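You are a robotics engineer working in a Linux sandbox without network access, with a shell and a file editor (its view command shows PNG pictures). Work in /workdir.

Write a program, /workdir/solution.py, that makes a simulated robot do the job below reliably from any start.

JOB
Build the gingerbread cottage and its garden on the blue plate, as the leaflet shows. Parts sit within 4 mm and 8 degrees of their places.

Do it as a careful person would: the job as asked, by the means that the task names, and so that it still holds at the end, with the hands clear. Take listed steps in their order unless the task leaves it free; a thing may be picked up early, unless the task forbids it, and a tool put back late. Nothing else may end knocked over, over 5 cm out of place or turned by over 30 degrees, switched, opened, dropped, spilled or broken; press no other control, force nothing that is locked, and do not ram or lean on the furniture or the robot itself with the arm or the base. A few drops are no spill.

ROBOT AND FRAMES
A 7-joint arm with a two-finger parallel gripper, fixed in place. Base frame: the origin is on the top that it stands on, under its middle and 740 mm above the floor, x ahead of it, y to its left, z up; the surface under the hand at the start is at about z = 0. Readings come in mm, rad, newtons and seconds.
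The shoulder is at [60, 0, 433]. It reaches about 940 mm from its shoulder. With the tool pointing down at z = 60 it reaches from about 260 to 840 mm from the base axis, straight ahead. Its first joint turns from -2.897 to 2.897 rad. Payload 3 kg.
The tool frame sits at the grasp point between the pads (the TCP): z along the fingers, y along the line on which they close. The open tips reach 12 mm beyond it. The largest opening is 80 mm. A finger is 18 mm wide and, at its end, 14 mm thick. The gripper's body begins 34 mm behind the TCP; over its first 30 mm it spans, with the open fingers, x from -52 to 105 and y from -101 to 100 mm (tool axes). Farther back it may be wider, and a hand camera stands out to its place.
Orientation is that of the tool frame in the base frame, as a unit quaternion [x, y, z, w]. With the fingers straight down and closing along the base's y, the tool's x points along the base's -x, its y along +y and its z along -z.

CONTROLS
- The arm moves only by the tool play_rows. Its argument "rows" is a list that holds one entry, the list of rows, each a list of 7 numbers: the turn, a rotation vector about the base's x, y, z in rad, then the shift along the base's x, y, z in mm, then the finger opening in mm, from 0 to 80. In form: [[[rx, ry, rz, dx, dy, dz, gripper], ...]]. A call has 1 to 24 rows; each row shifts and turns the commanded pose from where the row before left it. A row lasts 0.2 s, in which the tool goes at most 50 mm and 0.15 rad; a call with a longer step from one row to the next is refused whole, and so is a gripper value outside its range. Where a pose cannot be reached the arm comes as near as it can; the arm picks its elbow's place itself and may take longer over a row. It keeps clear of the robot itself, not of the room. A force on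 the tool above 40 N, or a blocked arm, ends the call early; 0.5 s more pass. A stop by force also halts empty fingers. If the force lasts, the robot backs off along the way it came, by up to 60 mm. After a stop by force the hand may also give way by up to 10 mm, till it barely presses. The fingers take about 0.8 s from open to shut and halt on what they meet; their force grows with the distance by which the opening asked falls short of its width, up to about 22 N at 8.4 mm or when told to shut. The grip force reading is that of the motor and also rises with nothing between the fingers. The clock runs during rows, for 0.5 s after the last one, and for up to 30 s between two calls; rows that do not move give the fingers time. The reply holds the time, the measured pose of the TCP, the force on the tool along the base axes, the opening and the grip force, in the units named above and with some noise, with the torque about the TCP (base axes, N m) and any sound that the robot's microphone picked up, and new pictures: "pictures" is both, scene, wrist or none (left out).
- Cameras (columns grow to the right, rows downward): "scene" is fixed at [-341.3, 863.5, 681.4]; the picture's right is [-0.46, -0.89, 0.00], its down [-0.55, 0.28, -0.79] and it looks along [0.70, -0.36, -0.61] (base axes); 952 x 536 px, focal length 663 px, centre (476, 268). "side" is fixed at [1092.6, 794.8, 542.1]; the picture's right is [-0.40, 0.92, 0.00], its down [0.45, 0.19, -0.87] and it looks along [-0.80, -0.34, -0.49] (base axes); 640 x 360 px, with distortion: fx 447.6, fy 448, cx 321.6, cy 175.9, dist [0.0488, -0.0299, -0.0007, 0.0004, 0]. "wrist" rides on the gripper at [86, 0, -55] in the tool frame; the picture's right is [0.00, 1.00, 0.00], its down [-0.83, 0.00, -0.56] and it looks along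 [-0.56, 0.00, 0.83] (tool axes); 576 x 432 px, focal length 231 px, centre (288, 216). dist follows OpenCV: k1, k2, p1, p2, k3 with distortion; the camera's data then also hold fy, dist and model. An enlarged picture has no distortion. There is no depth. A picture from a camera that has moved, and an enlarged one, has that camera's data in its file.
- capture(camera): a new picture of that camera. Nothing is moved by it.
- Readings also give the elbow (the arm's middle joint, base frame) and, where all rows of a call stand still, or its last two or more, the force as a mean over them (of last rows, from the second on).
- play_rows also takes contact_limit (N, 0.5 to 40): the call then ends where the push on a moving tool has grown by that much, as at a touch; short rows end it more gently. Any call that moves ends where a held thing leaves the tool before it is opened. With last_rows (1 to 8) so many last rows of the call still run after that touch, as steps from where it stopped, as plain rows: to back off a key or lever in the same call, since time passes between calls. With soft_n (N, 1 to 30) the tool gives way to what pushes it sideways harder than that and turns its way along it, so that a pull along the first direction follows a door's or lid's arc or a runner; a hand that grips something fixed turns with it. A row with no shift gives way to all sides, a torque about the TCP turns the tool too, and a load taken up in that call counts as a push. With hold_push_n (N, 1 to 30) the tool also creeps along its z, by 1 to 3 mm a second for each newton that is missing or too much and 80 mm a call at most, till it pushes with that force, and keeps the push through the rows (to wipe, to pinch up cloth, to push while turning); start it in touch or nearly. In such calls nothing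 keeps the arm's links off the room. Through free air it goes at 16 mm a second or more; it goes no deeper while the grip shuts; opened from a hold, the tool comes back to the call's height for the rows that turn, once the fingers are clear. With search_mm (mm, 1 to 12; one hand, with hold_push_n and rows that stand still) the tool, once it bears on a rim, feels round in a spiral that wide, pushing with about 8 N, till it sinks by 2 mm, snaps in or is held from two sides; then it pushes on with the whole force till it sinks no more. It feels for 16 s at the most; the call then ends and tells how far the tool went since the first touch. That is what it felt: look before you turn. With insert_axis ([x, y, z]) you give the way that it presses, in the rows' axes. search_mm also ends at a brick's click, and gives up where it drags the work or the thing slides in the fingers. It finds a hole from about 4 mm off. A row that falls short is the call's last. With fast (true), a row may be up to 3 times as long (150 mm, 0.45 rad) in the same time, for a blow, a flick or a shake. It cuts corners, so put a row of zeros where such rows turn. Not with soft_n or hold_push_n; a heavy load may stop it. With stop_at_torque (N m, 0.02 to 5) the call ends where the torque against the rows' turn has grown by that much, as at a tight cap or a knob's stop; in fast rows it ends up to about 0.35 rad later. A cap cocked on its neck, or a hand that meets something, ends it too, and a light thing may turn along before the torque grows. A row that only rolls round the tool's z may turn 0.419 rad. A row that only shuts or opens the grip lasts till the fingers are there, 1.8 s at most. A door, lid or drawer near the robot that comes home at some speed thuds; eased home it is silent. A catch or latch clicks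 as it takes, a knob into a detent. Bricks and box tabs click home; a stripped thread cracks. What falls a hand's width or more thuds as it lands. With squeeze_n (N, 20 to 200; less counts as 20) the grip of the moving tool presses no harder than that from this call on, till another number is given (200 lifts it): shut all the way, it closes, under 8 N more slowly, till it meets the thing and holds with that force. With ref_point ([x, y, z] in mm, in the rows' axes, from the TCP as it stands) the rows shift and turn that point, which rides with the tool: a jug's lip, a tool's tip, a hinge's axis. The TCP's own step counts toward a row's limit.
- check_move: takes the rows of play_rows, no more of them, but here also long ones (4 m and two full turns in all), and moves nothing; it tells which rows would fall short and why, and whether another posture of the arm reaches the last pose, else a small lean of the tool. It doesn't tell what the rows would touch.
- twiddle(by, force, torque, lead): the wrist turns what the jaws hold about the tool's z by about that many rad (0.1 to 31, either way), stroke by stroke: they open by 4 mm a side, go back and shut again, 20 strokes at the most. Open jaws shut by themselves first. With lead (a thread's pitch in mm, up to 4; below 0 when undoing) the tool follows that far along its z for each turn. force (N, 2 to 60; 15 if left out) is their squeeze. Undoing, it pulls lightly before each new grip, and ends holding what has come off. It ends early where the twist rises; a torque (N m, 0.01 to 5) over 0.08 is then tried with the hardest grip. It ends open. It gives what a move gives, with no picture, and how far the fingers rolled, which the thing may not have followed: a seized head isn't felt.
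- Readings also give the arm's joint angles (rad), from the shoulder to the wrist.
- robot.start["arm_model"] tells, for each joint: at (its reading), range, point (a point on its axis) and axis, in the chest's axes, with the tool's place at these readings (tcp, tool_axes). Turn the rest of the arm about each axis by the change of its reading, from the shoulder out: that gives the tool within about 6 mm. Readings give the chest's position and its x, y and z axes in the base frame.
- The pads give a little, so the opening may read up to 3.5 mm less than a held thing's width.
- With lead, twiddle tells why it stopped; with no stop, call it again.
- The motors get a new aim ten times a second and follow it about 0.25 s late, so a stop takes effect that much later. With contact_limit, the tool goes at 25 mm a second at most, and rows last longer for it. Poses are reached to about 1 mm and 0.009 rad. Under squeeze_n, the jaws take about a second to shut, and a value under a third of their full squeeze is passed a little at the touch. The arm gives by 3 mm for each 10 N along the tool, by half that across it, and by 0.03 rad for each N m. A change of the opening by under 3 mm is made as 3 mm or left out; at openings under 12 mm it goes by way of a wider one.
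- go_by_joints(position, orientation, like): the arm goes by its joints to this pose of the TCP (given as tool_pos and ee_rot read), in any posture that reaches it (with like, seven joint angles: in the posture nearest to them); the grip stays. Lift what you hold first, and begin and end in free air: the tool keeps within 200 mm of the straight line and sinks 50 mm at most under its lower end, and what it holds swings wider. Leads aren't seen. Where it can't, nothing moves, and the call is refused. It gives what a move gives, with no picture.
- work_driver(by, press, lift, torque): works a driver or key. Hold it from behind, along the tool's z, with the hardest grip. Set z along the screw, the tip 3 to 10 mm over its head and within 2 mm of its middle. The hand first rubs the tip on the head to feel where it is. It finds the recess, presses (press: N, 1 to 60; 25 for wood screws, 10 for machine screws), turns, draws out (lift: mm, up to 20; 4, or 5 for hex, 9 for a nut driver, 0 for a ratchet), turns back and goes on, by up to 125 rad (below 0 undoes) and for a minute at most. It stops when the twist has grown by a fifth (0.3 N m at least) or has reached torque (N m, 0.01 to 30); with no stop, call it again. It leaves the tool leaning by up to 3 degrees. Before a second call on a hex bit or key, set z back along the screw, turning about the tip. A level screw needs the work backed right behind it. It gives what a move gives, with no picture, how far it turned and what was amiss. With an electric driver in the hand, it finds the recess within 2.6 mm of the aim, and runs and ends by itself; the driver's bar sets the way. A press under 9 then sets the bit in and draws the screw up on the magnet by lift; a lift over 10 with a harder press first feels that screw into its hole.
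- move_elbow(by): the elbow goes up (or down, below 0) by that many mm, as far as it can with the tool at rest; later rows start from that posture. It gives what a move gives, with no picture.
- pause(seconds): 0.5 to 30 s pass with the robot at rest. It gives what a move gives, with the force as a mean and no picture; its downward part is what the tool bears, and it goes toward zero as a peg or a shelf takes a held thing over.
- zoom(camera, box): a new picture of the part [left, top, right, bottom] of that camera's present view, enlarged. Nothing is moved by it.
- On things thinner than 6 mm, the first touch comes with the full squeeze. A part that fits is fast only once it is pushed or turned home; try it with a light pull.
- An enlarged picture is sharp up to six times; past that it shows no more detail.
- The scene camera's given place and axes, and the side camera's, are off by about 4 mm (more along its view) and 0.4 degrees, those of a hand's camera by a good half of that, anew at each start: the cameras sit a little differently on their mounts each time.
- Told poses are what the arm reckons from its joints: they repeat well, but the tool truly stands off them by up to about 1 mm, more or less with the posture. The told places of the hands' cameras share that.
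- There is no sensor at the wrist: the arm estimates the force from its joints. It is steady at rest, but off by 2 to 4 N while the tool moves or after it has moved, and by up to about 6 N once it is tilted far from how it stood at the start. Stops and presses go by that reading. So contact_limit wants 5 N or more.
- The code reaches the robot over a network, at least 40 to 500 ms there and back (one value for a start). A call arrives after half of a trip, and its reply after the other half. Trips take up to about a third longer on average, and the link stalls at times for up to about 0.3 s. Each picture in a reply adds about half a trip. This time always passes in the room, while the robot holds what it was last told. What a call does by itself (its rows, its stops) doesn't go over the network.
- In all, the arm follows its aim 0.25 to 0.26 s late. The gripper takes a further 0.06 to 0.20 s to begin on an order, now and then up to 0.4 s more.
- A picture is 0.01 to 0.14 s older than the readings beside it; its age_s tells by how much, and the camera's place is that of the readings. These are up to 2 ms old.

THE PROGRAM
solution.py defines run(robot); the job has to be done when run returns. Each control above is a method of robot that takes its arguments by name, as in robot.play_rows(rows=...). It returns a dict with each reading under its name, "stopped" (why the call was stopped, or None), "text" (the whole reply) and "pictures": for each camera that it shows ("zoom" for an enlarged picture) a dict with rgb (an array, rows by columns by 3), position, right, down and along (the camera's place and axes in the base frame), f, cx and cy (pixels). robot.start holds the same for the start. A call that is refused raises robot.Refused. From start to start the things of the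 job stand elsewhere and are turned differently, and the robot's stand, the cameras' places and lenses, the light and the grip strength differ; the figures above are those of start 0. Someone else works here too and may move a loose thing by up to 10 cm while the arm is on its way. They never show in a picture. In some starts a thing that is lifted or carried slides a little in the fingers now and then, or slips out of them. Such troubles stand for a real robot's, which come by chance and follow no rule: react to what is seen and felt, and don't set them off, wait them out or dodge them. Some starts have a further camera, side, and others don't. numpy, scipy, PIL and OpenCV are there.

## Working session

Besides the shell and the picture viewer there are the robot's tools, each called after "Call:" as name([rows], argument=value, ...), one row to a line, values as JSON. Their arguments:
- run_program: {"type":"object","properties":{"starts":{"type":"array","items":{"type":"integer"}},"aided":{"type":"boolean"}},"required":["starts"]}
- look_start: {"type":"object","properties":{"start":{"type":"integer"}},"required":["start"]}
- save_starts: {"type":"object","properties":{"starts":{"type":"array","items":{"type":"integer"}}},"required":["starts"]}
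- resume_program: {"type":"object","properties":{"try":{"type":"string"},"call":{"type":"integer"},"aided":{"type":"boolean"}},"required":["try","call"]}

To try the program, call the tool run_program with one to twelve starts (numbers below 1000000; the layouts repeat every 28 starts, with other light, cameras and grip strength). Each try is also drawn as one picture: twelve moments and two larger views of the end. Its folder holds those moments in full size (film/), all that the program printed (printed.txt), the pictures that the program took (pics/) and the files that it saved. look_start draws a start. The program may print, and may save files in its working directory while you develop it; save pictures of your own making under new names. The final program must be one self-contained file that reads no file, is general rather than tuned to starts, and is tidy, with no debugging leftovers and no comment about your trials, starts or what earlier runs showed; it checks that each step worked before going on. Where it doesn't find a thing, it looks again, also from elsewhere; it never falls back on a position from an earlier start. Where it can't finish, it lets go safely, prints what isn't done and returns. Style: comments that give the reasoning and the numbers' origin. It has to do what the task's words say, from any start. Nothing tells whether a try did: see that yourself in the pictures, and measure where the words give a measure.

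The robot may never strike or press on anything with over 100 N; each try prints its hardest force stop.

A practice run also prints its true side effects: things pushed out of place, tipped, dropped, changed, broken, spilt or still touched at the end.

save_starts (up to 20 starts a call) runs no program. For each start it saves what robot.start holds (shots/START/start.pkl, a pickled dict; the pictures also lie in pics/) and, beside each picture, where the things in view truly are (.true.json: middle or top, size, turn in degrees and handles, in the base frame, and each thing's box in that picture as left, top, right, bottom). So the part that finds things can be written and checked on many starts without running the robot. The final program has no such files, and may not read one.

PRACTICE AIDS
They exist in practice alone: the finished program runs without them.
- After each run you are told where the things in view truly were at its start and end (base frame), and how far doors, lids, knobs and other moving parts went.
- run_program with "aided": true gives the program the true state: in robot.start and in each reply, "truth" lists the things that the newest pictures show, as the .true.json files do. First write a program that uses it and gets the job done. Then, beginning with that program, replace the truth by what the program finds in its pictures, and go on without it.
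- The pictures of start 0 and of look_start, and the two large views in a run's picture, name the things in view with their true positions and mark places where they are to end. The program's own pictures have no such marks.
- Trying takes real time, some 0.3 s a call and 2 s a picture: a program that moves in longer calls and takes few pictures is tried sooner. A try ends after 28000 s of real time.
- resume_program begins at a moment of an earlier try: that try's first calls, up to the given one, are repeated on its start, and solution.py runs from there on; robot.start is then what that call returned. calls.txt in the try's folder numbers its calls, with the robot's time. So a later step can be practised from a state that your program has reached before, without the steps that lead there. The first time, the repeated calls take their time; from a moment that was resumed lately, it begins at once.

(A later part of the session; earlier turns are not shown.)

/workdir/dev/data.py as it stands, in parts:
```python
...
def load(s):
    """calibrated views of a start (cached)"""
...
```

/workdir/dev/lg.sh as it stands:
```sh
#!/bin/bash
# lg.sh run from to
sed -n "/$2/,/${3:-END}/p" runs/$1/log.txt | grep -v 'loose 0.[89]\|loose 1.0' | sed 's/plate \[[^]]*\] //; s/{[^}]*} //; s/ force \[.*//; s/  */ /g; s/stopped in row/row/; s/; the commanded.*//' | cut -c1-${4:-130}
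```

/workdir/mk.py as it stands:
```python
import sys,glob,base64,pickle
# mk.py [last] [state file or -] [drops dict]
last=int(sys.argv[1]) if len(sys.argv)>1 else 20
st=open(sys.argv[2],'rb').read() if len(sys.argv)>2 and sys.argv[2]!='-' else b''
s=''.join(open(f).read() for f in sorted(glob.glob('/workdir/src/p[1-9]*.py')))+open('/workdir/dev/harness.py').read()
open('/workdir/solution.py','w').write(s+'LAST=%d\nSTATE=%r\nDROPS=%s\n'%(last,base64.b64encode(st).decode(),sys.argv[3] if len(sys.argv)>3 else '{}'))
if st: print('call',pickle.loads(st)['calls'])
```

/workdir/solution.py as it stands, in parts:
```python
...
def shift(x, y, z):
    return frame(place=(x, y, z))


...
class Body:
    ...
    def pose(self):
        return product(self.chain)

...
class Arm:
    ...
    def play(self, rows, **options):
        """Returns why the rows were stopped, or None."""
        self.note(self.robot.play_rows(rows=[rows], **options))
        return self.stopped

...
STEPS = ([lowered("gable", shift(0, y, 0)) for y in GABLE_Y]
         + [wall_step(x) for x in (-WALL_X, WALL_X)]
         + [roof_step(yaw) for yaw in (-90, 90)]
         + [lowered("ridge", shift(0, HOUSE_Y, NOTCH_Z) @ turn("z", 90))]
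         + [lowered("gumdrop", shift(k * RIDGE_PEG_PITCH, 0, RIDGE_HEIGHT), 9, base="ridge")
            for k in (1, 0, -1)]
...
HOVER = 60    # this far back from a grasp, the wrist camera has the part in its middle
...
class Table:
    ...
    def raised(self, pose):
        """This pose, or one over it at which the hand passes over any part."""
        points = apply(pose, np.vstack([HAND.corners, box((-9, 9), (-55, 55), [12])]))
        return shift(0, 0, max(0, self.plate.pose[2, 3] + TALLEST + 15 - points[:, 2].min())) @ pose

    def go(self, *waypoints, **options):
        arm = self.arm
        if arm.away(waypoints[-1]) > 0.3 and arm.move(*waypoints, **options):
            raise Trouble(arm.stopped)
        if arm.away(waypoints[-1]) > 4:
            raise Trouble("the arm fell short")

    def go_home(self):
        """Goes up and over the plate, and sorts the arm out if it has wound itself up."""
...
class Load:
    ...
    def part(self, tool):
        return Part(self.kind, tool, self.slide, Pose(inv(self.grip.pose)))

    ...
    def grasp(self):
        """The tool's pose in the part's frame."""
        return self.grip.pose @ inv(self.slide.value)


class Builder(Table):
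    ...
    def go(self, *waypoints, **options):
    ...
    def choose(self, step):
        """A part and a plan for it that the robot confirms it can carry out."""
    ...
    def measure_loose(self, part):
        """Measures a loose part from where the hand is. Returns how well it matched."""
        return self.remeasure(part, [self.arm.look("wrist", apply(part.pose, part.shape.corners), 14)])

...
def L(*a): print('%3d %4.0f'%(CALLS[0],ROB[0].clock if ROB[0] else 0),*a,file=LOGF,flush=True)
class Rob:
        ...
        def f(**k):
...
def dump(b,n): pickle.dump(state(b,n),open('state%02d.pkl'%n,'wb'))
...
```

Call:
run_program(starts=[1,3,6,25], aided=true)

```text
start 1: the program ran to its end; ended at 1921 s after 1433 calls; force stops 0; side effects: none; picture: runs/032_start1/film.png
truly, at the start (base frame, mm): cottage plate middle [277.0, 450.0, 28.0], turned -179.0 degrees; gingerbread gable middle [512.0, 409.0, 67.0], turned -179.0 degrees; gingerbread gable middle [513.0, 359.0, 67.0], turned -179.0 degrees; gingerbread wall middle [510.0, 509.0, 46.0], turned -179.0 degrees; gingerbread wall middle [511.0, 459.0, 46.0], turned -179.0 degrees; gingerbread roof panel middle [42.0, 400.0, 42.0], turned -179.0 degrees; gingerbread roof panel middle [43.0, 350.0, 42.0], turned -179.0 degrees; wafer ridge middle [273.0, 610.0, 23.0], turned -89.0 degrees; orange gumdrop middle [104.0, 581.0, 17.0], turned -179.0 degrees; orange gumdrop middle [49.0, 580.0, 17.0], turned -179.0 degrees; orange gumdrop middle [-6.0, 579.0, 17.0], turned -179.0 degrees; biscuit door middle [41.0, 500.0, 39.0], turned -179.0 degrees; biscuit tree middle [76.0, 451.0, 53.0], turned -179.0 degrees; biscuit tree middle [8.0, 449.0, 53.0], turned -179.0 degrees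; fudge chimney middle [-82.0, 358.0, 71.0], turned -179.0 degrees; peppermint post middle [614.0, 591.0, 28.0], turned -179.0 degrees
truly, at the end (base frame, mm): cottage plate middle [277.0, 450.0, 28.0], turned -179.0 degrees; gingerbread gable middle [276.0, 477.0, 70.0], turned -179.0 degrees; gingerbread gable middle [277.0, 391.0, 70.0], turned -179.0 degrees; gingerbread wall middle [232.0, 433.0, 49.0], turned 91.0 degrees; gingerbread wall middle [321.0, 434.0, 49.0], turned 91.0 degrees; gingerbread roof panel middle [236.0, 433.0, 103.0], turned 91.0 degrees; gingerbread roof panel middle [318.0, 435.0, 103.0], turned 91.0 degrees; wafer ridge middle [277.0, 434.0, 127.0], turned -179.0 degrees; orange gumdrop middle [277.0, 470.0, 141.0], turned -178.0 degrees; orange gumdrop middle [278.0, 399.0, 141.0], turned -178.0 degrees; orange gumdrop middle [278.0, 435.0, 141.0], turned -178.0 degrees; biscuit door middle [276.0, 491.0, 42.0], turned -179.0 degrees; biscuit tree middle [178.0, 398.0, 56.0], turned -179.0 degrees; biscuit tree middle [378.0, 411.0, 56.0], turned -179.0 degrees; fudge chimney middle [249.0, 357.0, 79.0], turned -179.0 degrees; peppermint post middle [478.0, 562.0, 14.0], turned -111.0 degrees
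T 4 stopped in row 3: the held t; T 15 it did not go in; T 16 it did not go in; T 17 stopped in row 16: the held ; T 17 it is not where it was; T 17 none was found; T 17 it is not where it was; T 17 it is not where it was; T 17 none was found; T 17 none can be reached; FAILED the post cannot be put in its place
built 17

start 3: the program ran to its end; ended at 1921 s after 1334 calls; force stops 0; side effects: ginger tree0 broken; picture: runs/032_start3/film.png
truly, at the start (base frame, mm): cottage plate middle [349.0, 449.0, 28.0], turned 180.0 degrees; gingerbread gable middle [583.0, 403.0, 67.0], turned 180.0 degrees; gingerbread gable middle [583.0, 353.0, 67.0], turned 180.0 degrees; gingerbread wall middle [584.0, 503.0, 46.0], turned 180.0 degrees; gingerbread wall middle [584.0, 453.0, 46.0], turned 180.0 degrees; gingerbread roof panel middle [113.0, 405.0, 42.0], turned 180.0 degrees; gingerbread roof panel middle [113.0, 355.0, 42.0], turned 180.0 degrees; wafer ridge middle [349.0, 609.0, 23.0], turned -90.0 degrees; orange gumdrop middle [179.0, 585.0, 17.0], turned 180.0 degrees; orange gumdrop middle [124.0, 585.0, 17.0], turned 180.0 degrees; orange gumdrop middle [69.0, 585.0, 17.0], turned 180.0 degrees; biscuit door middle [114.0, 505.0, 39.0], turned 180.0 degrees; biscuit tree middle [148.0, 455.0, 53.0], turned 180.0 degrees; biscuit tree middle [80.0, 455.0, 53.0], turned 180.0 degrees; fudge chimney middle [-12.0, 366.0, 71.0], turned 180.0 degrees; peppermint post middle [689.0, 582.0, 28.0], turned 180.0 degrees
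truly, at the end (base frame, mm): cottage plate middle [349.0, 449.0, 28.0], turned 180.0 degrees; gingerbread gable middle [349.0, 476.0, 70.0], turned 180.0 degrees; gingerbread gable middle [348.0, 390.0, 70.0], turned 180.0 degrees; gingerbread wall middle [304.0, 434.0, 49.0], turned -90.0 degrees; gingerbread wall middle [392.0, 432.0, 49.0], turned 90.0 degrees; gingerbread roof panel middle [308.0, 434.0, 103.0], turned 90.0 degrees; gingerbread roof panel middle [389.0, 432.0, 103.0], turned 90.0 degrees; wafer ridge middle [348.0, 433.0, 127.0], turned 180.0 degrees; orange gumdrop middle [349.0, 469.0, 141.0], turned -178.0 degrees; orange gumdrop middle [348.0, 433.0, 141.0], turned 179.0 degrees; orange gumdrop middle [348.0, 397.0, 141.0], turned 179.0 degrees; biscuit door middle [349.0, 491.0, 42.0], turned 180.0 degrees; biscuit tree middle [-11356.0, 15545.0, -60700.0], turned 180.0 degrees; biscuit tree middle [248.0, 400.0, 56.0], turned 180.0 degrees; fudge chimney middle [318.0, 357.0, 79.0], turned -179.0 degrees; peppermint post middle [689.0, 582.0, 28.0], turned 180.0 degrees
T 1 stopped in row 14: the held ; T 1 it did not go in; T 9 it is not where it was; T 13 the fingers did not close on; T 13 the fingers did not close on; T 13 the fingers did not close on; T 13 the fingers did not close on; T 13 the fingers did not close on; T 13 the fingers did not close on; T 13 the fingers did not close on; FAILED the tree cannot be put in its place
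built 13

start 6: the program ran to its end; ended at 2176 s after 1468 calls; force stops 0; side effects: ginger tree0 broken; picture: runs/032_start6/film.png
truly, at the start (base frame, mm): cottage plate middle [422.0, 347.0, 28.0], turned -179.0 degrees; gingerbread gable middle [657.0, 304.0, 67.0], turned -179.0 degrees; gingerbread gable middle [658.0, 254.0, 67.0], turned -179.0 degrees; gingerbread wall middle [656.0, 404.0, 46.0], turned -179.0 degrees; gingerbread wall middle [657.0, 354.0, 46.0], turned -179.0 degrees; gingerbread roof panel middle [187.0, 299.0, 42.0], turned -179.0 degrees; gingerbread roof panel middle [188.0, 249.0, 42.0], turned -179.0 degrees; wafer ridge middle [420.0, 507.0, 23.0], turned -89.0 degrees; orange gumdrop middle [250.0, 480.0, 17.0], turned -179.0 degrees; orange gumdrop middle [195.0, 479.0, 17.0], turned -179.0 degrees; orange gumdrop middle [140.0, 479.0, 17.0], turned -179.0 degrees; biscuit door middle [186.0, 399.0, 39.0], turned -179.0 degrees; biscuit tree middle [221.0, 350.0, 53.0], turned -179.0 degrees; biscuit tree middle [153.0, 349.0, 53.0], turned -179.0 degrees; fudge chimney middle [63.0, 258.0, 71.0], turned -179.0 degrees; peppermint post middle [760.0, 485.0, 28.0], turned -179.0 degrees
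truly, at the end (base frame, mm): cottage plate middle [422.0, 347.0, 28.0], turned -179.0 degrees; gingerbread gable middle [421.0, 374.0, 70.0], turned -179.0 degrees; gingerbread gable middle [422.0, 287.0, 70.0], turned -179.0 degrees; gingerbread wall middle [378.0, 331.0, 49.0], turned -89.0 degrees; gingerbread wall middle [466.0, 332.0, 49.0], turned -90.0 degrees; gingerbread roof panel middle [328.0, 321.0, 30.0], turned 107.0 degrees; gingerbread roof panel middle [463.0, 331.0, 103.0], turned -89.0 degrees; wafer ridge middle [422.0, 330.0, 127.0], turned -179.0 degrees; orange gumdrop middle [421.0, 366.0, 141.0], turned -179.0 degrees; orange gumdrop middle [422.0, 330.0, 141.0], turned -179.0 degrees; orange gumdrop middle [422.0, 294.0, 141.0], turned -179.0 degrees; biscuit door middle [422.0, 387.0, 42.0], turned -179.0 degrees; biscuit tree middle [-11256.0, 15445.0, -60700.0], turned 162.0 degrees; biscuit tree middle [374.0, 495.0, 48.0], turned -161.0 degrees; fudge chimney middle [393.0, 254.0, 79.0], turned 1.0 degrees; peppermint post middle [760.0, 485.0, 28.0], turned -179.0 degrees
T 10 stopped in row 6: the force ; T 12 it did not go in; T 12 it did not go in; T 12 it is not where it was put; T 5 none can be reached; T 5 none can be reached; T 5 none can be reached; T 5 none can be reached; T 5 none can be reached; T 5 none can be reached; T 5 none can be reached; FAILED the roof panel cannot be put in its place
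built 11

start 25: the program ran to its end; ended at 2409 s after 1562 calls; force stops 0; side effects: none; picture: runs/032_start25/film.png
truly, at the start (base frame, mm): cottage plate middle [574.0, 78.0, 28.0], turned 135.0 degrees; gingerbread gable middle [707.0, -121.0, 67.0], turned 135.0 degrees; gingerbread gable middle [672.0, -156.0, 67.0], turned 135.0 degrees; gingerbread wall middle [778.0, -50.0, 46.0], turned 135.0 degrees; gingerbread wall middle [743.0, -85.0, 46.0], turned 135.0 degrees; gingerbread roof panel middle [376.0, 213.0, 42.0], turned 135.0 degrees; gingerbread roof panel middle [341.0, 178.0, 42.0], turned 135.0 degrees; wafer ridge middle [688.0, 191.0, 23.0], turned -135.0 degrees; orange gumdrop middle [550.0, 294.0, 17.0], turned 135.0 degrees; orange gumdrop middle [511.0, 333.0, 17.0], turned 135.0 degrees; orange gumdrop middle [473.0, 372.0, 17.0], turned 135.0 degrees; biscuit door middle [447.0, 283.0, 39.0], turned 135.0 degrees; biscuit tree middle [436.0, 224.0, 53.0], turned 135.0 degrees; biscuit tree middle [388.0, 272.0, 53.0], turned 135.0 degrees; fudge chimney middle [260.0, 274.0, 71.0], turned 135.0 degrees; peppermint post middle [909.0, -68.0, 28.0], turned 135.0 degrees
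truly, at the end (base frame, mm): cottage plate middle [574.0, 78.0, 28.0], turned 135.0 degrees; gingerbread gable middle [594.0, 98.0, 70.0], turned 135.0 degrees; gingerbread gable middle [532.0, 36.0, 70.0], turned 135.0 degrees; gingerbread wall middle [532.0, 98.0, 49.0], turned -135.0 degrees; gingerbread wall middle [594.0, 35.0, 49.0], turned 45.0 degrees; gingerbread roof panel middle [534.0, 96.0, 103.0], turned 45.0 degrees; gingerbread roof panel middle [591.0, 38.0, 103.0], turned 45.0 degrees; wafer ridge middle [563.0, 67.0, 127.0], turned 135.0 degrees; orange gumdrop middle [589.0, 93.0, 141.0], turned 141.0 degrees; orange gumdrop middle [563.0, 67.0, 141.0], turned 140.0 degrees; orange gumdrop middle [538.0, 42.0, 141.0], turned 140.0 degrees; biscuit door middle [604.0, 107.0, 42.0], turned 135.0 degrees; biscuit tree middle [616.0, -22.0, 56.0], turned 135.0 degrees; biscuit tree middle [468.0, 114.0, 56.0], turned 135.0 degrees; fudge chimney middle [488.0, 34.0, 79.0], turned 135.0 degrees; peppermint post middle [618.0, 165.0, 36.0], turned 79.0 degrees
T 15 stopped in row 22: the held ; T 17 none was found; T 17 none was found; T 17 none was found; T 17 none was found; T 17 none was found; T 17 none was found; T 17 none was found; FAILED the post cannot be put in its place
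built 17
```

```bash
cd /workdir; for s in 1 3 6 25; do echo == $s; grep ' pinch \|STEP' runs/032_start$s/log.txt | awk '/STEP/{k=$5} /pinch/{if(k~/gable|wall|roof|tree/){$1=k;$2="";$3="";print}}' | cut -c1-150 | head -9; done
```

```text
== 1
gable   20 8.0/2.2 8.0/0.6 8.0 8.0 8.0 8.0 8.0 8.0 8.4 8.0/3.7
gable   16 8.0/1.0 8.0 8.0 8.0 8.0 8.4 8.4 8.0/2.5
wall   16 8.0 8.0 8.0 8.0 8.0 8.4 8.4 8.0/3.4
wall   18 8.0/0.8 8.0/0.5 8.0 8.0 8.0 8.0 8.4 8.4 8.0/3.3
roof   16 8.0/1.3 8.0 8.0 7.6/2.0 8.0/0.6 8.0 8.0/0.6 7.6/2.9
roof   22 8.0/1.0 8.0/1.0 8.0 8.0/0.9 8.0 8.0/0.4 8.0 8.0 8.0/0.8 8.0/1.2 7.6/3.0
roof   18 8.0/1.4 8.0/0.7 8.0 8.0 8.0 8.0 8.0 8.4 8.0/3.7
tree   10 8.0/1.0 8.0 8.0 8.0 8.0/20.9
tree   16 8.0 8.0 8.0 8.0 8.0 8.0 8.4 8.0/3.0
== 3
gable   22 7.8/1.8 8.1/0.7 8.1/0.6 8.1 8.1 8.1 8.1 8.1 8.3 8.5 7.8/3.3
gable   6 7.8/0.6 8.1/0.7 7.8/3.4
gable   10 7.8/1.2 7.8/0.4 8.1 8.1 7.8/2.9
wall   6 7.8/1.5 8.1/0.6 7.6/2.7
wall   42 7.8/1.2 8.1/0.6 8.1 7.8 7.6/0.7 7.6/1.3 7.6/1.1 7.6/1.5 7.6/1.3 7.6/1.3 7.6/1.3 7.6/1.6 7.6/1.5 7.6/1.2 7.6/1.4 7.6/0.9 7.6/1.6 7.6/1.1 7.6/
roof   18 7.8/2.4 8.1/1.1 8.1 8.1 8.1 8.1 8.1 8.3 7.8/3.9
roof   16 7.8/0.6 8.1/0.5 8.1 8.1 8.1 8.1 8.3 7.8/3.9
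tree   16 8.1/0.8 8.1 8.1 8.1 8.1 8.1 8.3 8.1/4.7
tree   2 12.0/19.9
== 6
gable   18 7.9/2.0 7.9/0.8 7.9/0.5 7.9 7.9 8.1 8.1 8.3 7.7/4.5
gable   16 7.9/1.0 7.9 7.9 7.9 8.1 8.1 8.3 7.7/4.2
wall   20 7.9/1.0 7.9 7.9 7.9 7.9 7.9 8.1 8.1 8.3 7.7/3.8
wall   42 7.9/0.5 7.9 7.9/0.5 7.9 7.9 7.9 7.9 7.9 7.9 7.9 7.7 7.6/0.4 7.4/1.6 7.4/0.9 7.4/1.8 7.4/1.8 7.4/1.7 7.4/1.5 7.4/1.6 7.4/2.4 7.4/1.8
roof   2 7.7/3.3
roof   18 7.9/2.0 7.9/0.8 7.9 7.9 7.9 7.9 8.1 8.3 7.7/4.3
tree   16 7.9 7.9 7.9 8.1 8.1 8.3 8.5 7.9/3.3
tree   12 7.9/0.6 7.9 8.1 8.3 8.3 7.9/4.2
tree   2 9.9/19.6
== 25
gable   4 8.5 7.8/3.3
gable   14 7.8/0.8 8.2/0.5 7.8 7.8 7.5 7.1/1.6 7.1/2.5
wall   4 8.5 7.8/3.0
wall   18 7.8/0.7 8.2/1.0 8.2 8.2 8.2 8.2 8.2 8.2 7.8/4.1
roof   42 7.8/1.1 8.2/0.6 11.2 7.8/1.0 7.8/1.5 7.8/1.3 7.8/1.0 7.8/0.7 7.8/0.8 7.8/1.4 7.8/0.6 7.8/0.4 13.3 7.5/2.2 7.5/1.2 7.5/1.8 7.5/0.9 7.5/1.8 7.
roof   10 7.8/2.4 8.2/0.7 8.2/0.4 8.2 7.5/28.8
tree   14 8.2 8.2 8.2 8.2 8.2 8.5 8.2/4.7
tree   10 8.2 8.2 8.2 8.5 8.2/4.8
```

```bash
cd /workdir; cat dev/exp_grip.py | head -50; dev/lg.sh 032_start3 'STEP 13' 'seek' 150 | head -12; grep -B8 -A1 '9.9/19.6' runs/032_start6/log.txt | cut -c1-150
```

```text
def exp(b):
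    arm=b.arm; rnd=np.random.default_rng(1)
    def G(*os,mv=0,**k):
        t=ROB[0].clock
        arm.opening=os[-1]; arm.play([[0]*5+[mv*(-1)**i,float(o)] for i,o in enumerate(os)],**k); r=ROB[0].last; return '%.1f/%.1f'%(r['width'],r['grasp_force'])+('C' if 'crash' in r['text'] else '')+('S' if r['stopped'] else '')
    out=[]
    for p in (13.2,13.4,13.6,13.8,14,13.3,13.5,13.7):
        G(18+rnd.uniform(0,9)); G(p); q=arm.width; G(q-2.1); out.append('%.1f(%.1f):%.1f'%(q,p,q-arm.width))
    L('G air',*sorted(out))
    for kind in('roof panel',):
        part=min([p for p in b.loose if p.kind==kind],key=lambda p:norm(p.pose[:2,3]-arm.shoulder[:2])); g=GRIPS[kind]
        c=choose_grasps(arm,part,[shift(0,0,100)@part.pose],[t for t in b.things if t is not part],b.floor)
        grasp=c[0][0]; arm.opening=g.width+14; hover=part.pose@grasp@shift(0,0,-HOVER)
        b.go(b.raised(arm.pose),b.raised(hover),hover); b.measure_loose(part)
        b.go(part.pose@grasp@shift(0,0,-25),speed=15); b.measure_loose(part); b.go(part.pose@grasp,speed=5,contact_limit=10)
        for x in(8.2,7.9,7.6):
            out=[]
            for i in range(9): G(12+rnd.uniform(0,6)); out.append(G(x,x))
            L('G direct',x,*out); out=[]
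            for i in range(7): G(14+rnd.uniform(0,2)); G(x+2.3); out.append('%.1f>'%arm.width+G(x,x))
            L('G wider ',x,*out)
        G(22)
Builder.do=lambda b,s:exp(b)
LAST=1
664 948 STEP 13 tree real 1209 [ 0.9 0.4 0.2 2.5 -1.4 0.4 -0.7]
666 954 plan g0 seat 0.5s
675 968 TEXT ['heard: crash']
675 968 pinch 2 12.0/19.9
676 969 grip 22 -> 21.9 0.1
676 969 TROUBLE tree the fingers did not close on it [200.2 -5.5 58.6]
692 989 review dropped unbuilt [] tre 0.61 0/1 rac 0.92 0/0 tre 0.89 1/1
692 989 seek 0 missing [] 0s
692 989 STEP 13 tree real 1239 [ 0.6 -0.1 0.9 2.6 0.2 0.6 0.9]
694 998 ELBOW go_by_joints None [ 0.4 0.3 0.6 2.3 -0.3 0.7 -0.6] [ 1. 0.2 0. 2.3 -0. 0.6 -0.8]
695 998 plan g0 seat 0.5s
698 1002 loose 0.75 [ 1.4 0.4 0. -0.7] ERR! [ 98. -56. 2.] tilt 0/0
689  848  built 0.85 0.95 plate [-0.5  0.5  0.  -0.1] sl [ 0.4 -0.5] part [ 0.3 -0.4  0.8  0.1  0.7  0. ] ERR [ 0. -0. -2.] tilt 0/1
689  848 STEP 12 tree real 1163 [ 0.8  0.7  0.3  2.2 -0.4  0.4  1.7]
691  856 ELBOW go_by_joints None [-0.   0.2  0.8  2.4 -0.2  0.6 -0.6] [ 0.8  0.1 -0.   2.4  0.   0.6 -0.8]
692  856  plan g0 seat 0.4s
695  861  loose 0.96 [ 1.4 -0.3 -0.1  0.7] ERR [-1.  0. -2.] tilt 0/1
697  863  loose 0.95 [ 0.1 -0.2 -0.1  0.2] ERR [-1.  0. -2.] tilt 0/1
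699  865  loose 0.99 [-0.2 -0.  -0.1  0.1] ERR [-1.  0. -2.] tilt 0/1
701  869 TEXT ['heard: crash']
701  869  pinch 2 9.9/19.6
707  877  held  0.83 0.28 plate [ 0.2 -0.2  0.1 -0. ] sl [ 0.3 -0.2] part [-0.5 -0.   0.1 -0.  -0.2  0. ] ERR! [  50.  199. -106.] tilt 0/0 gain 2.9
```

```bash
cd /workdir; grep -l ' G ' runs/*/log.txt; for f in $(grep -l ' G ' runs/*/log.txt | tail -4); do echo $f; grep ' G ' $f | cut -c9-220 | head -12; done
```

```text
runs/013_start0/log.txt
runs/014_start0/log.txt
runs/015_start0/log.txt
runs/016_start0/log.txt
runs/018_start3/log.txt
runs/019_start3/log.txt
runs/020_start3/log.txt
runs/021_start3/log.txt
runs/022_start0/log.txt
runs/022_start1/log.txt
runs/022_start6/log.txt
runs/023_start0/log.txt
runs/023_start3/log.txt
runs/024_start0/log.txt
runs/024_start3/log.txt
runs/025_start3/log.txt
runs/025_start6/log.txt
runs/026_start0/log.txt
runs/026_start1/log.txt
runs/026_start3/log.txt
runs/026_start6/log.txt
runs/030_start1/log.txt
runs/030_start3/log.txt
runs/030_start5/log.txt
runs/030_start6/log.txt
runs/030_start1/log.txt
 G 38 22N 1.3s:0 2.5s:-2 3.6s:0 4.7s:-0 5.8s:0 7.0s:-0
 G 59 16N 1.3s:0 2.6s:0 3.7s:0 4.8s:-0 5.9s:-0 7.0s:0
 G 38 27N 1.2s:0 2.6s:0 3.7s:-0 4.8s:-0 6.1s:-0 7.2s:0
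 G 59 27N 1.2s:-0 2.5s:1 3.6s:1 4.7s:-1 5.8s:-0 7.0s:0
 G 38 16N 1.3s:-0 2.6s:-0 3.9s:-0 4.9s:-0 6.0s:0 7.3s:-0
 G 59 17N 1.2s:0 2.6s:0 3.7s:0 4.8s:-0 5.9s:0 7.1s:-1
 G 38 28N 1.2s:-0 2.6s:-0 3.9s:-0 5.1s:0 6.2s:0 7.3s:-0
 G 59 27N 1.3s:-0 2.6s:-0 3.8s:-0 5.1s:-1 6.2s:-0 7.3s:0
 G 38 16N 1.3s:-0 2.6s:0 3.7s:0 4.8s:0 5.9s:-0 7.0s:-1
 G 59 17N 1.3s:-1 2.6s:-0 3.8s:-0 5.0s:-0 6.1s:0 7.3s:-0
runs/030_start3/log.txt
 G 38 22N 1.5s:0 3.1s:1 4.6s:0 6.1s:0 7.6s:-0 9.1s:-1
 G 59 24N 1.4s:0 3.1s:0 4.6s:1 6.0s:-0 7.5s:-0 9.2s:-0
 G 38 30N 1.4s:0 3.1s:0 4.6s:0 6.1s:0 7.5s:0 9.0s:-1
 G 59 30N 1.4s:-0 3.1s:0 4.6s:0 6.1s:-1 7.6s:1 9.1s:-0
 G 38 29N 1.4s:0 3.1s:-1 4.6s:-0 6.0s:-1 7.5s:-0 9.0s:-1
 G 59 18N 1.4s:-0 3.1s:0 4.5s:-0 6.0s:-0 7.5s:0 8.9s:0
 G 38 30N 1.5s:-2 3.1s:-0 4.6s:0 6.1s:1 7.6s:0 9.1s:0
 G 59 30N 1.4s:0 3.0s:-0 4.5s:0 6.0s:-0 7.5s:0 9.0s:-0
 G 38 29N 1.4s:1 3.1s:-0 4.6s:-0 6.0s:-1 7.5s:0 9.0s:-0
 G 59 18N 1.4s:0 3.0s:-1 4.5s:-0 6.0s:-0 7.5s:-0 8.9s:-1
runs/030_start5/log.txt
 G 38 21N 1.2s:-1 2.6s:-1 3.7s:0 4.8s:-0 5.9s:-0 7.0s:-0
 G 59 21N 1.3s:-0 2.6s:-0 3.7s:0 4.8s:-0 5.9s:-0 7.0s:0
 G 38 21N 1.3s:1 2.6s:0 3.6s:-0 4.7s:-1 5.8s:0 7.1s:-0
 G 59 21N 1.3s:-0 2.6s:-0 3.7s:-0 4.8s:-0 5.9s:-0 7.0s:-0
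 G 38 20N 1.3s:0 2.6s:-0 3.7s:0 4.8s:0 5.9s:0 7.0s:0
 G 59 21N 1.2s:-0 2.5s:0 3.7s:1 4.8s:0 5.9s:0 6.9s:-0
 G 38 21N 1.3s:0 2.6s:-0 3.7s:-1 5.0s:-0 6.1s:-0 7.3s:0
 G 59 21N 1.2s:-0 2.5s:-0 3.6s:-0 4.7s:0 5.8s:0 6.9s:0
 G 38 21N 1.3s:0 2.6s:-0 3.9s:0 5.1s:-0 6.2s:-0 7.3s:-0
 G 59 21N 1.3s:-0 2.6s:0 3.8s:0 5.0s:-0 6.0s:-0 7.2s:0
runs/030_start6/log.txt
 G 38 25N 1.3s:-1 2.6s:-0 3.7s:0 4.9s:0 6.0s:1 7.2s:-1
 G 59 19N 1.2s:0 2.6s:-0 3.7s:1 4.9s:0 6.0s:-0 7.1s:-1
 G 38 32N 1.4s:0 2.7s:0 3.9s:0 5.2s:0 6.3s:-0 7.5s:0
 G 59 32N 1.2s:-1 2.6s:-0 3.7s:0 4.8s:-1 6.0s:0 7.1s:-0
 G 38 19N 1.2s:0 2.6s:0 3.7s:-0 5.0s:-0 6.2s:-1 7.3s:0
 G 59 20N 1.3s:0 2.7s:-1 3.8s:-0 4.9s:-0 6.1s:0 7.2s:-1
 G 38 32N 1.2s:-0 2.6s:-0 3.7s:-0 4.8s:-0 6.0s:-0 7.1s:-1
 G 59 32N 1.3s:-0 2.6s:-1 3.8s:-0 4.9s:-0 6.0s:-0 7.2s:-1
 G 38 19N 1.3s:0 2.6s:-0 3.8s:-0 4.9s:0 6.0s:0 7.2s:0
 G 59 19N 1.3s:-0 2.6s:-0 3.7s:0 5.0s:0 6.2s:0 7.3s:0
```

```bash
cd /workdir; for f in runs/021_start3 runs/022_start1 runs/023_start0 runs/024_start0; do echo $f; grep ' G ' $f/log.txt | cut -c11-200 | head -9; done
```

```text
runs/021_start3
 keys ['stopped', 'text', '6.00 times; it has an f, cx and cy of its own', 'truth', 'pictures'] ['stopped', 'text', 'every row is in reach', 'truth', 'pictures']
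 S1 17.0/3.5(1.6)>17.0/3.0(2.5) 15.6/25.1S(1.8)>17.0/1.1(3.1) 16.8/2.5(1.8)>16.8/2.5(2.6) 15.6/25.8S(1.7)>17.0/0.9(3.1) 16.8/2.6(1.6)>16.8/2.8(2.5)
 S1b 16.8/1.7(1.8)>16.8/2.1(2.6) 15.6/25.5S(2.0)>15.6/25.8(2.5) 15.6/26.1S(1.8)>15.6/25.8(2.5) 15.6/26.2S(1.9)>15.6/25.9(2.5) 16.8/2.8(1.4)>16.8/2.9(2.5)
 S2 (16.3, 17, 17) 17.0/1.2(1.6) 17.0/2.5(1.8) 16.8/2.1(1.6) 16.8/3.3(1.6) 17.0/0.6(1.7)
 S2m (16.3, 17, 17) 17.0/2.8(1.6) 16.8/2.5(2.0) 16.8/3.1(1.6) 17.0/0.8(2.4) 16.8/2.3(1.6)
 S3 (15, 16.3, 16.3) 16.6/6.0(1.6) 15.6/25.1(1.6) 15.6/25.3(1.6) 15.6/24.9(1.6) 15.6/25.0(1.6)
 S3m (15, 16.3, 16.3) 15.6/25.1(1.6) 15.6/25.2(1.7) 15.6/25.2(1.7) 15.4/25.1(1.6) 15.6/25.6(1.8)
 S4 (16, 15, 15) 16.3/7.5(1.6) 16.3/7.7(1.8) 16.3/7.8(1.6) 16.3/6.8(1.8) 16.3/6.9(1.8)
 S4m (16, 15, 15) 16.3/7.2(1.8) 16.3/7.2(1.8) 16.3/7.3(1.8) 16.3/7.1(1.8) 16.3/7.3(1.8)
runs/022_start1
 gumdrop 17: 17.5/2.7 17.5/2.8 17.5/2.3 | 16.6: 17.5/2.3 17.5/2.7 17.5/3.0 | 16.3: 17.5/2.6 17.5/2.8 17.5/2.4 | 16: 17.5/4.5 17.5/2.6 17.5/5.3 | 15.6: 17.5/5.9 17.5/5.3 17.5/5.5 | 15: 17.5/5
 roof panel 7.5: 12.2/0.1 8.0/0.3 8.0/0.2 | 7: 7.6/4.5 11.0/0.0S 7.6/4.4 | 6.5: 6.8/20.5 7.2/5.1 6.8/20.5 | 6: 7.2/4.8 6.8/20.5 7.2/5.2 | 5: 7.2/6.6 7.2/7.6 7.2/7.7 | 4: 6.5/22.3 6.8/10.7 7.
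runs/023_start0
 15 16.8/3.5 15.3:16.8/2.9(0.9) | 16.8/4.3 15.6:16.8/3.8(0.8) | 16.8/4.8 15.9:16.0/22.3(1.4) | 16.8/3.1 16.1:16.8/3.5(0.8) | 16.8/4.0 16.3:16.0/18.9(1.4) | 16.8/3.7 16.5:16.0/18.8(1.3) | 16.
 13 16.4/8.6 13.5:16.4/8.7(0.8) | 16.4/8.2 14:16.4/7.3(1.3) | 16.4/8.4 14.6:16.8/5.2(1.3) | 16.4/7.9 15:16.8/4.6(1.3) | 16.4/8.2 15.4:16.8/3.5(1.3) | 16.4/8.1 15.7:17.2/3.2(1.3) | 16.4/6.9 1
 17.3 17.2/0.1 16.8:17.2/0.1(5.6) | 17.2/0.0 16.4:16.0/18.9(1.5) | 17.2/0.6 16:17.2/1.8(1.6) | 17.2/0.3 15.7:16.8/3.5(1.0) | 17.2/0.8 15.4:16.8/4.1(1.5) | 17.2/0.3 15:16.4/5.8(1.1) | 17.6/0.
 up 12.3:16.4/10.0(0.8) 12.6:16.4/10.2(0.8) 12.9:16.4/10.9(0.8) 13.2:16.4/8.7(1.4) 13.5:16.4/8.6(0.8) 13.8:16.4/6.8(1.3) 14.1:16.4/6.4(0.8) 14.4:16.4/7.3(0.9) 14.7:16.4/7.3(0.8) 15.0:16.8/5.
 down 17.7:17.6/0.0(0.8) 17.4:17.6/0.1(0.8) 17.1:17.6/0.0(0.9) 16.8:17.6/0.0(0.7) 16.5:17.6/0.0(0.9) 16.2:17.6/0.1(0.8) 15.9:17.6/0.1(0.8) 15.6:16.8/4.2(1.3) 15.3:16.8/4.3(0.8) 15.0:16.8/4.3
runs/024_start0
 T1 17.9:16.8/3.2(0.8)>4.0 | 17.9:16.8/3.7(1.3)>3.5 | 17.9:16.8/3.8(1.3)>3.7 | 18.3:16.8/3.1(1.5)>2.9 | 18.7:17.2/2.6(1.3)>3.0 | 18.7:17.2/3.0(1.3)>3.1 | 18.7:17.2/3.2(1.3)>3.0 | 19.1:17.2/1
 T2 17.6:16.8/4.6(1.3)>4.2 | 17.9:16.8/3.3(1.3)>3.4 | 17.9:16.8/3.3(1.3)>4.1 | 17.9:16.8/3.9(0.8)>3.6 | 18.7:17.2/2.9(1.3)>3.1 | 18.7:17.2/3.1(1.4)>2.7 | 19.1:17.2/1.8(0.8)>1.8 | 19.1:17.2/2
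 T4 19.1:16.8/3.4(0.9)>4.6 | 19.1:16.8/3.4(1.4)>3.4 | 19.1:16.8/3.7(1.3)>3.5 | 19.9:17.2/2.9(1.3)>3.0 | 20.3:17.2/2.1(0.8)>2.2 | 20.3:17.2/2.3(1.4)>2.0 | 20.3:17.2/2.6(1.3)>2.5 | 20.7:17.2/0
```

```bash
cd /workdir; cat > dev/exp_g2.py <<'E'

def exp(b):
    arm=b.arm; rnd=np.random.default_rng(1)
    def G(*os,mv=0,**k):
        t=ROB[0].clock
        arm.opening=os[-1]; arm.play([[0]*5+[mv*(-1)**i,float(o)] for i,o in enumerate(os)],**k); r=ROB[0].last; G.t=r['clock']-t; return r['width'],r['grasp_force']
    b.go_home(); part,grip,grasp,goal,route=b.choose(STEPS[0]); arm.opening=22; hover=part.pose@grasp@shift(0,0,-HOVER)
    b.go(b.raised(hover),hover); b.measure_loose(part); b.go(part.pose@grasp@shift(0,0,-25),speed=15); b.measure_loose(part); b.go(part.pose@grasp,speed=5,contact_limit=10)
    G(0,0,0,0,0,squeeze_n=200); G(0,0,0,0,0); L('G full',G(0,0)); G(14,14); G(0,0,0,0,0); G(14,14)
    def S(name,f,n=30):
        out=[]
        for i in range(n):
            w,F=f(i); out.append((w,F,G.t))
        out=np.array(out); T=np.median(out[:,2]); ALL[name]=out
        L('G',name,'T%.1f'%T,' '.join(('%.0f'%(F*10) if F>.35 else '[%.1f]'%w)+('(%.1f)'%t if abs(t-T)>.3 else '') for w,F,t in out))
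    ALL={}
    EXP(G,S,rnd,arm)
    pickle.dump(ALL,open('all.pkl','wb')); G(22,22)
Builder.build=exp
E
cat > dev/e1.py <<'E'
def EXP(G,S,rnd,arm):
    def two(a,x,**k): G(a,a,**k); return G(x,x,**k)
    W=max(w for w,F in [two(14,x) for x in (7,6.7,6.4,6.1,5.8,5.5)] if F>0.5); L('G W',W)
    for d in (0.4,1.0,1.6): S('d%.1f'%d,lambda i:two(14,W-d))
    S('from22',lambda i:two(22,W-.6),20)
    S('from80',lambda i:two(80,W-.6),12)
    S('80,22',lambda i:(G(80,80),two(22,W-.6))[1],12)
    S('single',lambda i:(G(14),G(W-.6))[1])
    S('moving',lambda i:two(14,W-.6,mv=.1))
    S('T1',lambda i:(two(16,W+1.9),G(arm.width-2.1,arm.width-2.1))[1],20)
    S('air',lambda i:two(16,10),20)
    S('sq20',lambda i:two(14,W-.6,squeeze_n=20))
E
python3 mk.py 20 runs/032_start3/state00.pkl; cat dev/exp_g2.py dev/e1.py >> solution.py
```

```text
call 54
```

Call:
resume_program(try="032_start3", call=54)

```text
start 3: the program ran to its end; ended at 937 s after 587 calls; force stops 0; side effects: none; picture: runs/033_start3/film.png
truly, at the start (base frame, mm): cottage plate middle [349.0, 449.0, 28.0], turned 180.0 degrees; gingerbread gable middle [583.0, 403.0, 67.0], turned 180.0 degrees; gingerbread gable middle [583.0, 353.0, 67.0], turned 180.0 degrees; gingerbread wall middle [584.0, 503.0, 46.0], turned 180.0 degrees; gingerbread wall middle [584.0, 453.0, 46.0], turned 180.0 degrees; gingerbread roof panel middle [113.0, 405.0, 42.0], turned 180.0 degrees; gingerbread roof panel middle [113.0, 355.0, 42.0], turned 180.0 degrees; wafer ridge middle [349.0, 609.0, 23.0], turned -90.0 degrees; orange gumdrop middle [179.0, 585.0, 17.0], turned 180.0 degrees; orange gumdrop middle [124.0, 585.0, 17.0], turned 180.0 degrees; orange gumdrop middle [69.0, 585.0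, 17.0], turned 180.0 degrees; biscuit door middle [114.0, 505.0, 39.0], turned 180.0 degrees; biscuit tree middle [148.0, 455.0, 53.0], turned 180.0 degrees; biscuit tree middle [80.0, 455.0, 53.0], turned 180.0 degrees; fudge chimney middle [-12.0, 366.0, 71.0], turned 180.0 degrees; peppermint post middle [689.0, 582.0, 28.0], turned 180.0 degrees
truly, at the end (base frame, mm): cottage plate middle [349.0, 449.0, 28.0], turned 180.0 degrees; gingerbread gable middle [583.0, 415.0, 66.0], turned 180.0 degrees; gingerbread gable middle [582.0, 353.0, 67.0], turned 180.0 degrees; gingerbread wall middle [584.0, 503.0, 46.0], turned 180.0 degrees; gingerbread wall middle [583.0, 453.0, 46.0], turned 180.0 degrees; gingerbread roof panel middle [113.0, 405.0, 42.0], turned 180.0 degrees; gingerbread roof panel middle [113.0, 355.0, 42.0], turned 180.0 degrees; wafer ridge middle [349.0, 609.0, 23.0], turned -90.0 degrees; orange gumdrop middle [179.0, 585.0, 17.0], turned 180.0 degrees; orange gumdrop middle [124.0, 585.0, 17.0], turned 180.0 degrees; orange gumdrop middle [69.0, 585.0, 17.0], turned 180.0 degrees; biscuit door middle [114.0, 505.0, 39.0], turned 180.0 degrees; biscuit tree middle [148.0, 455.0, 53.0], turned 180.0 degrees; biscuit tree middle [80.0, 455.0, 53.0], turned 180.0 degrees; fudge chimney middle [-12.0, 366.0, 71.0], turned 180.0 degrees; peppermint post middle [689.0, 582.0, 28.0], turned 180.0 degrees
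built 0
```

```bash
cd /workdir; grep ' G \|END\|CRASH' runs/033_start3/log.txt | cut -c10-330; grep -c STOP runs/033_start3/log.txt
```

```text
G full (6.7, 30.0)
G W 6.9
G d0.4 T1.4 [7.1] [7.1](2.1) 23 32 31 32 35 31 31 31 31 29 24 26 32 28 30 33 36 29 26 31 26 29 29 33 27 36 26 29
G d1.0 T1.4 259 50 262 48 261 49 260 51 265 52 260 49 260 51 264 53 262 48 260 49 260 46 269 49 259 50 264 49 261 52
G d1.6 T1.4 263 263 264 266 269 262 266 261 260 261 259 257 262 263 259 266 267 263 265 259 267 264 262 251 260 268 261 261 262 261
G from22 T1.4 [7.1] 255 [7.4] 253 [7.4] 256 [7.4] 257 [7.4] 250 [7.4] 258 [7.4] 252 [7.4] 257 [7.4] 257 [7.4] 263(1.7)
G from80 T2.0 [7.1] 261 41 256 254 257 30 247 42 [7.4] 259 254
G 80,22 T1.5 258 46 260 34 37 45 252 258 [7.1] [7.1] 258 40
G single T1.2 35 33 33 30 39 30 32 30 33 34 30 30 32 33 32 31 29 33 32 32 27 31 30 32 29 29 28 26 33 33
G moving T1.4 33 31 28 34 34 26 27 28(1.8) 27 29 32 32 32 32 30 31 33 35 32 35 34 30 31 33 32 27 29 30 23 30
G T1 T1.7 261 20 39 264(1.2) 21 51 264 29 261 [7.6] 21 258 22 38 265 19 256 18 50 254
G air T1.4 [9.2] [10.1] [10.1] [10.1] [10.1] [10.1] [10.1] [10.1] [10.1] [10.1] [10.1] [10.1](1.8) [10.1] [10.1] [10.1] [10.1] [10.1] [10.1] [10.1] [10.1]
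G sq20 T1.4 43(1.9) [7.8] [7.6] [7.6] 249 [7.4] 255(1.9) [7.4] 252(1.9) [7.4] 253 [7.4] 251 [7.4] 250(2.0) [7.4] 47 253 [7.4] 249(2.0) [7.4] 249(2.0) [7.4] 245(2.1) [7.4] 248(2.0) [7.4] 245(1.9) [7.4] 44
END real 1174 built 0
0
```

```bash
cd /workdir; cat > solution.py <<'E'
import numpy as np,pickle
def run(robot):
    rnd=np.random.default_rng(0); R=[]; t=[0]
    def G(o,tag=''):
        r=robot.play_rows(rows=[[[0.]*6+[float(round(o,2))]]]); R.append((tag,round(o,2),r['width'],r['grasp_force'],r['clock']-t[0])); t[0]=r['clock']; return r['width']
    G(22,'a')
    for x in (7,6.7,6.4,6.1,5.8,5.5,5,4):
        for k in range(2): G(14,'a'); G(x,'a')
    for i in range(70): G(rnd.uniform(10.8,16),'b'); G(rnd.uniform(7,8),'b')
    for i in range(15): G(22,'c'); G(rnd.uniform(11,15),'c'); G(rnd.uniform(7,8),'c')
    pickle.dump(R,open('R.pkl','wb'))
E
```

```text
(no output)
```

Call:
run_program(starts=[3], aided=true)

```text
start 3: the program ran to its end; ended at 271 s after 218 calls; force stops 0; side effects: none; picture: runs/034_start3/film.png
truly, at the start (base frame, mm): cottage plate middle [349.0, 449.0, 28.0], turned 180.0 degrees; gingerbread gable middle [583.0, 403.0, 67.0], turned 180.0 degrees; gingerbread gable middle [583.0, 353.0, 67.0], turned 180.0 degrees; gingerbread wall middle [584.0, 503.0, 46.0], turned 180.0 degrees; gingerbread wall middle [584.0, 453.0, 46.0], turned 180.0 degrees; gingerbread roof panel middle [113.0, 405.0, 42.0], turned 180.0 degrees; gingerbread roof panel middle [113.0, 355.0, 42.0], turned 180.0 degrees; wafer ridge middle [349.0, 609.0, 23.0], turned -90.0 degrees; orange gumdrop middle [179.0, 585.0, 17.0], turned 180.0 degrees; orange gumdrop middle [124.0, 585.0, 17.0], turned 180.0 degrees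; orange gumdrop middle [69.0, 585.0, 17.0], turned 180.0 degrees; biscuit door middle [114.0, 505.0, 39.0], turned 180.0 degrees; biscuit tree middle [148.0, 455.0, 53.0], turned 180.0 degrees; biscuit tree middle [80.0, 455.0, 53.0], turned 180.0 degrees; fudge chimney middle [-12.0, 366.0, 71.0], turned 180.0 degrees; peppermint post middle [689.0, 582.0, 28.0], turned 180.0 degrees
truly, at the end (base frame, mm): cottage plate middle [349.0, 449.0, 28.0], turned 180.0 degrees; gingerbread gable middle [583.0, 403.0, 67.0], turned 180.0 degrees; gingerbread gable middle [583.0, 353.0, 67.0], turned 180.0 degrees; gingerbread wall middle [584.0, 503.0, 46.0], turned 180.0 degrees; gingerbread wall middle [584.0, 453.0, 46.0], turned 180.0 degrees; gingerbread roof panel middle [113.0, 405.0, 42.0], turned 180.0 degrees; gingerbread roof panel middle [113.0, 355.0, 42.0], turned 180.0 degrees; wafer ridge middle [349.0, 609.0, 23.0], turned -90.0 degrees; orange gumdrop middle [179.0, 585.0, 17.0], turned 180.0 degrees; orange gumdrop middle [124.0, 585.0, 17.0], turned 180.0 degrees; orange gumdrop middle [69.0, 585.0, 17.0], turned 180.0 degrees; biscuit door middle [114.0, 505.0, 39.0], turned 180.0 degrees; biscuit tree middle [148.0, 455.0, 53.0], turned 180.0 degrees; biscuit tree middle [80.0, 455.0, 53.0], turned 180.0 degrees; fudge chimney middle [-12.0, 366.0, 71.0], turned 180.0 degrees; peppermint post middle [689.0, 582.0, 28.0], turned 180.0 degrees
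```

```bash
cd /workdir; python3 - <<'E'
import pickle
R=pickle.load(open('runs/034_start3/R.pkl','rb'))
print(' '.join('%g>%.1f'%(o,w) for t,o,w,f,d in R if t=='a'))
print(' '.join('%.1f%+.1f%s'%(o,w-o,'*' if d>1.5 else '') for t,o,w,f,d in R if t=='b'))
print(' '.join('%.1f%+.1f%s'%(o,w-o,'*' if d>1.5 else '') for t,o,w,f,d in R if t=='c'))
print(sorted({w for t,o,w,f,d in R if 6<w<12}))
E
```

```text
22>21.6 14>13.8 7>7.4 14>14.5 7>6.7 14>13.8 6.7>7.4 14>14.5 6.7>6.9 14>13.8 6.4>5.8 14>13.8 6.4>5.5 14>13.6 6.1>5.1 14>14.0 6.1>6.2 14>14.3 5.8>6.7 14>13.6 5.8>5.3 14>14.3 5.5>6.2 14>14.3 5.5>4.6 14>13.6 5>5.3 14>14.3 5>4.4 14>14.5 4>4.8 14>13.8 4>3.7
14.1-0.3 7.3+0.1 11.0+0.5 7.0-0.1 15.0-0.0 7.9-0.1 13.9-0.1 7.7-0.1 13.6-0.0 7.9-0.8 15.0+0.2 7.0-0.6 15.3+0.1 7.0-0.3 14.6+0.1 7.2+0.4 15.3+0.1 7.5-0.6 12.4-0.4 7.4+0.7 10.9+0.1 7.1+0.7 14.3-0.5 7.7+0.1 14.0-0.2 7.4+0.2 16.0-0.4 8.0-0.4 14.4+0.1 7.7-0.8 14.4-0.6* 7.4+0.4 11.5+0.2 7.7-0.1 13.5+0.3 7.3+0.1 13.3-0.0 7.9+0.8 15.7+0.2 7.4+0.2 13.8-0.2 7.3-0.4 13.9+0.1 7.3+0.8 12.8+0.3 7.9+0.2 12.0+0.2 7.6+0.7 11.2+0.1 7.8+0.7 14.9-0.4 7.2-0.3 15.4+0.5 7.1+0.5 12.6-0.2 7.2-0.2 13.1-0.0 7.8+0.3 12.0+0.2 7.0-0.8 12.9+0.2 7.2-1.0 11.3+0.0 7.6-0.9 12.3+0.3 7.7-0.6 11.8+0.4 7.9+0.6 12.7-0.3 7.1-0.2 14.1-0.3 7.9-0.3 13.1-0.4 8.0-0.5 13.4-0.1 7.4-0.7 14.0-0.2 8.0-0.6 15.7-0.3 7.5-0.6 14.7+0.3 7.5+0.1 13.6+0.2 7.8-0.4 13.0+0.3 7.7-0.8 14.5+0.2 7.9-0.3 11.4+0.1 7.7-0.6 15.6-0.4 8.0+0.5 10.9-0.3* 7.9-1.0* 15.9+0.2 8.0+0.1 11.6+0.4 8.0-0.2* 15.4-0.4 7.8-0.0 13.3-0.4 7.2+0.6 15.0-0.3 7.9-0.3 12.2+0.2 7.5-0.4 13.1+0.0 7.9+0.4 11.0+0.3 7.7+0.6* 14.0+0.3 7.0-0.3 14.5-0.0 7.0+0.1 14.7+0.5 7.5+0.8 15.6-0.2 7.1-0.7 15.2+0.2 7.1-0.2 12.6+0.5 7.4+0.7 15.8+0.3 7.6+0.5 12.2+0.0 7.2+1.1 15.4-0.2 7.2-1.0 11.4-0.1 7.3-0.6 13.8-0.0 7.5-0.1 15.0+0.4 7.6-0.9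 12.3+0.4 7.4-0.0 15.1+0.3 7.6+0.9 15.8-0.2 7.4-0.3
22.0+0.1 13.2-0.1 7.6+0.7 22.0+0.3 14.4-0.1 7.2-0.8 22.0+0.3 12.6-0.2 7.9+1.1 22.0-0.1 11.2-0.4 7.8-0.2 22.0-0.6 12.7-0.3 7.8-0.7 22.0+0.1 11.0-0.0 7.4+0.7 22.0+0.1 11.3-0.3 7.7-0.6 22.0+0.1 12.1+0.1 7.7+0.6 22.0+0.3 14.8+0.4 7.1-0.7 22.0+0.5 14.5+0.0 7.1-0.2 22.0+0.1 12.5+0.6 7.4+0.7 22.0+0.1 13.0+0.1 8.0-0.2 22.0-0.1 14.1-0.3 7.3+0.5 22.0-0.1 12.1-0.1 7.9-0.3 22.0-0.4 14.5+0.2 7.5+0.1
[6.2, 6.4, 6.7, 6.9, 7.1, 7.4, 7.6, 7.8, 8.1, 8.3, 8.5, 8.7, 9.0, 10.6, 10.8, 11.0, 11.3, 11.5, 11.7]
```

```bash
cd /workdir; python3 - <<'E'
import pickle,numpy as np
R=pickle.load(open('runs/034_start3/R.pkl','rb'))
o=np.array([r[1] for r in R]); w=np.array([r[2] for r in R]); d=np.array([r[4] for r in R])
I=[i for i in range(2,len(R)) if o[i]<8.5]; I=np.array(I)
import cv2
im=np.full((450,1350,3),255,np.uint8)
def plot(k,x,y,name):
    x0,x1=x.min(),x.max()
    for a,b in zip(x,y): cv2.circle(im,(int(k*450+20+(a-x0)/(x1-x0)*410),int(225-b*150)),3,(200,0,0),-1)
    cv2.putText(im,'%s %.1f..%.1f'%(name,x0,x1),(k*450+10,20),0,.6,(0,0,0),1); cv2.line(im,(k*450,0),(k*450,450),(0,0,0))
plot(0,w[I-1]-o[I],w[I]-o[I],'measured wide - asked'); plot(1,o[I-1]-o[I],w[I]-o[I],'asked wide - asked'); plot(2,w[I-1]-o[I-1],w[I]-o[I],'wide error')
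cv2.imwrite('dev/a.png',im)
print(np.round(np.percentile(d[I],[0,25,50,75,100]),2))
E
```

```text
[1.  1.2 1.2 1.2 1.6]
```

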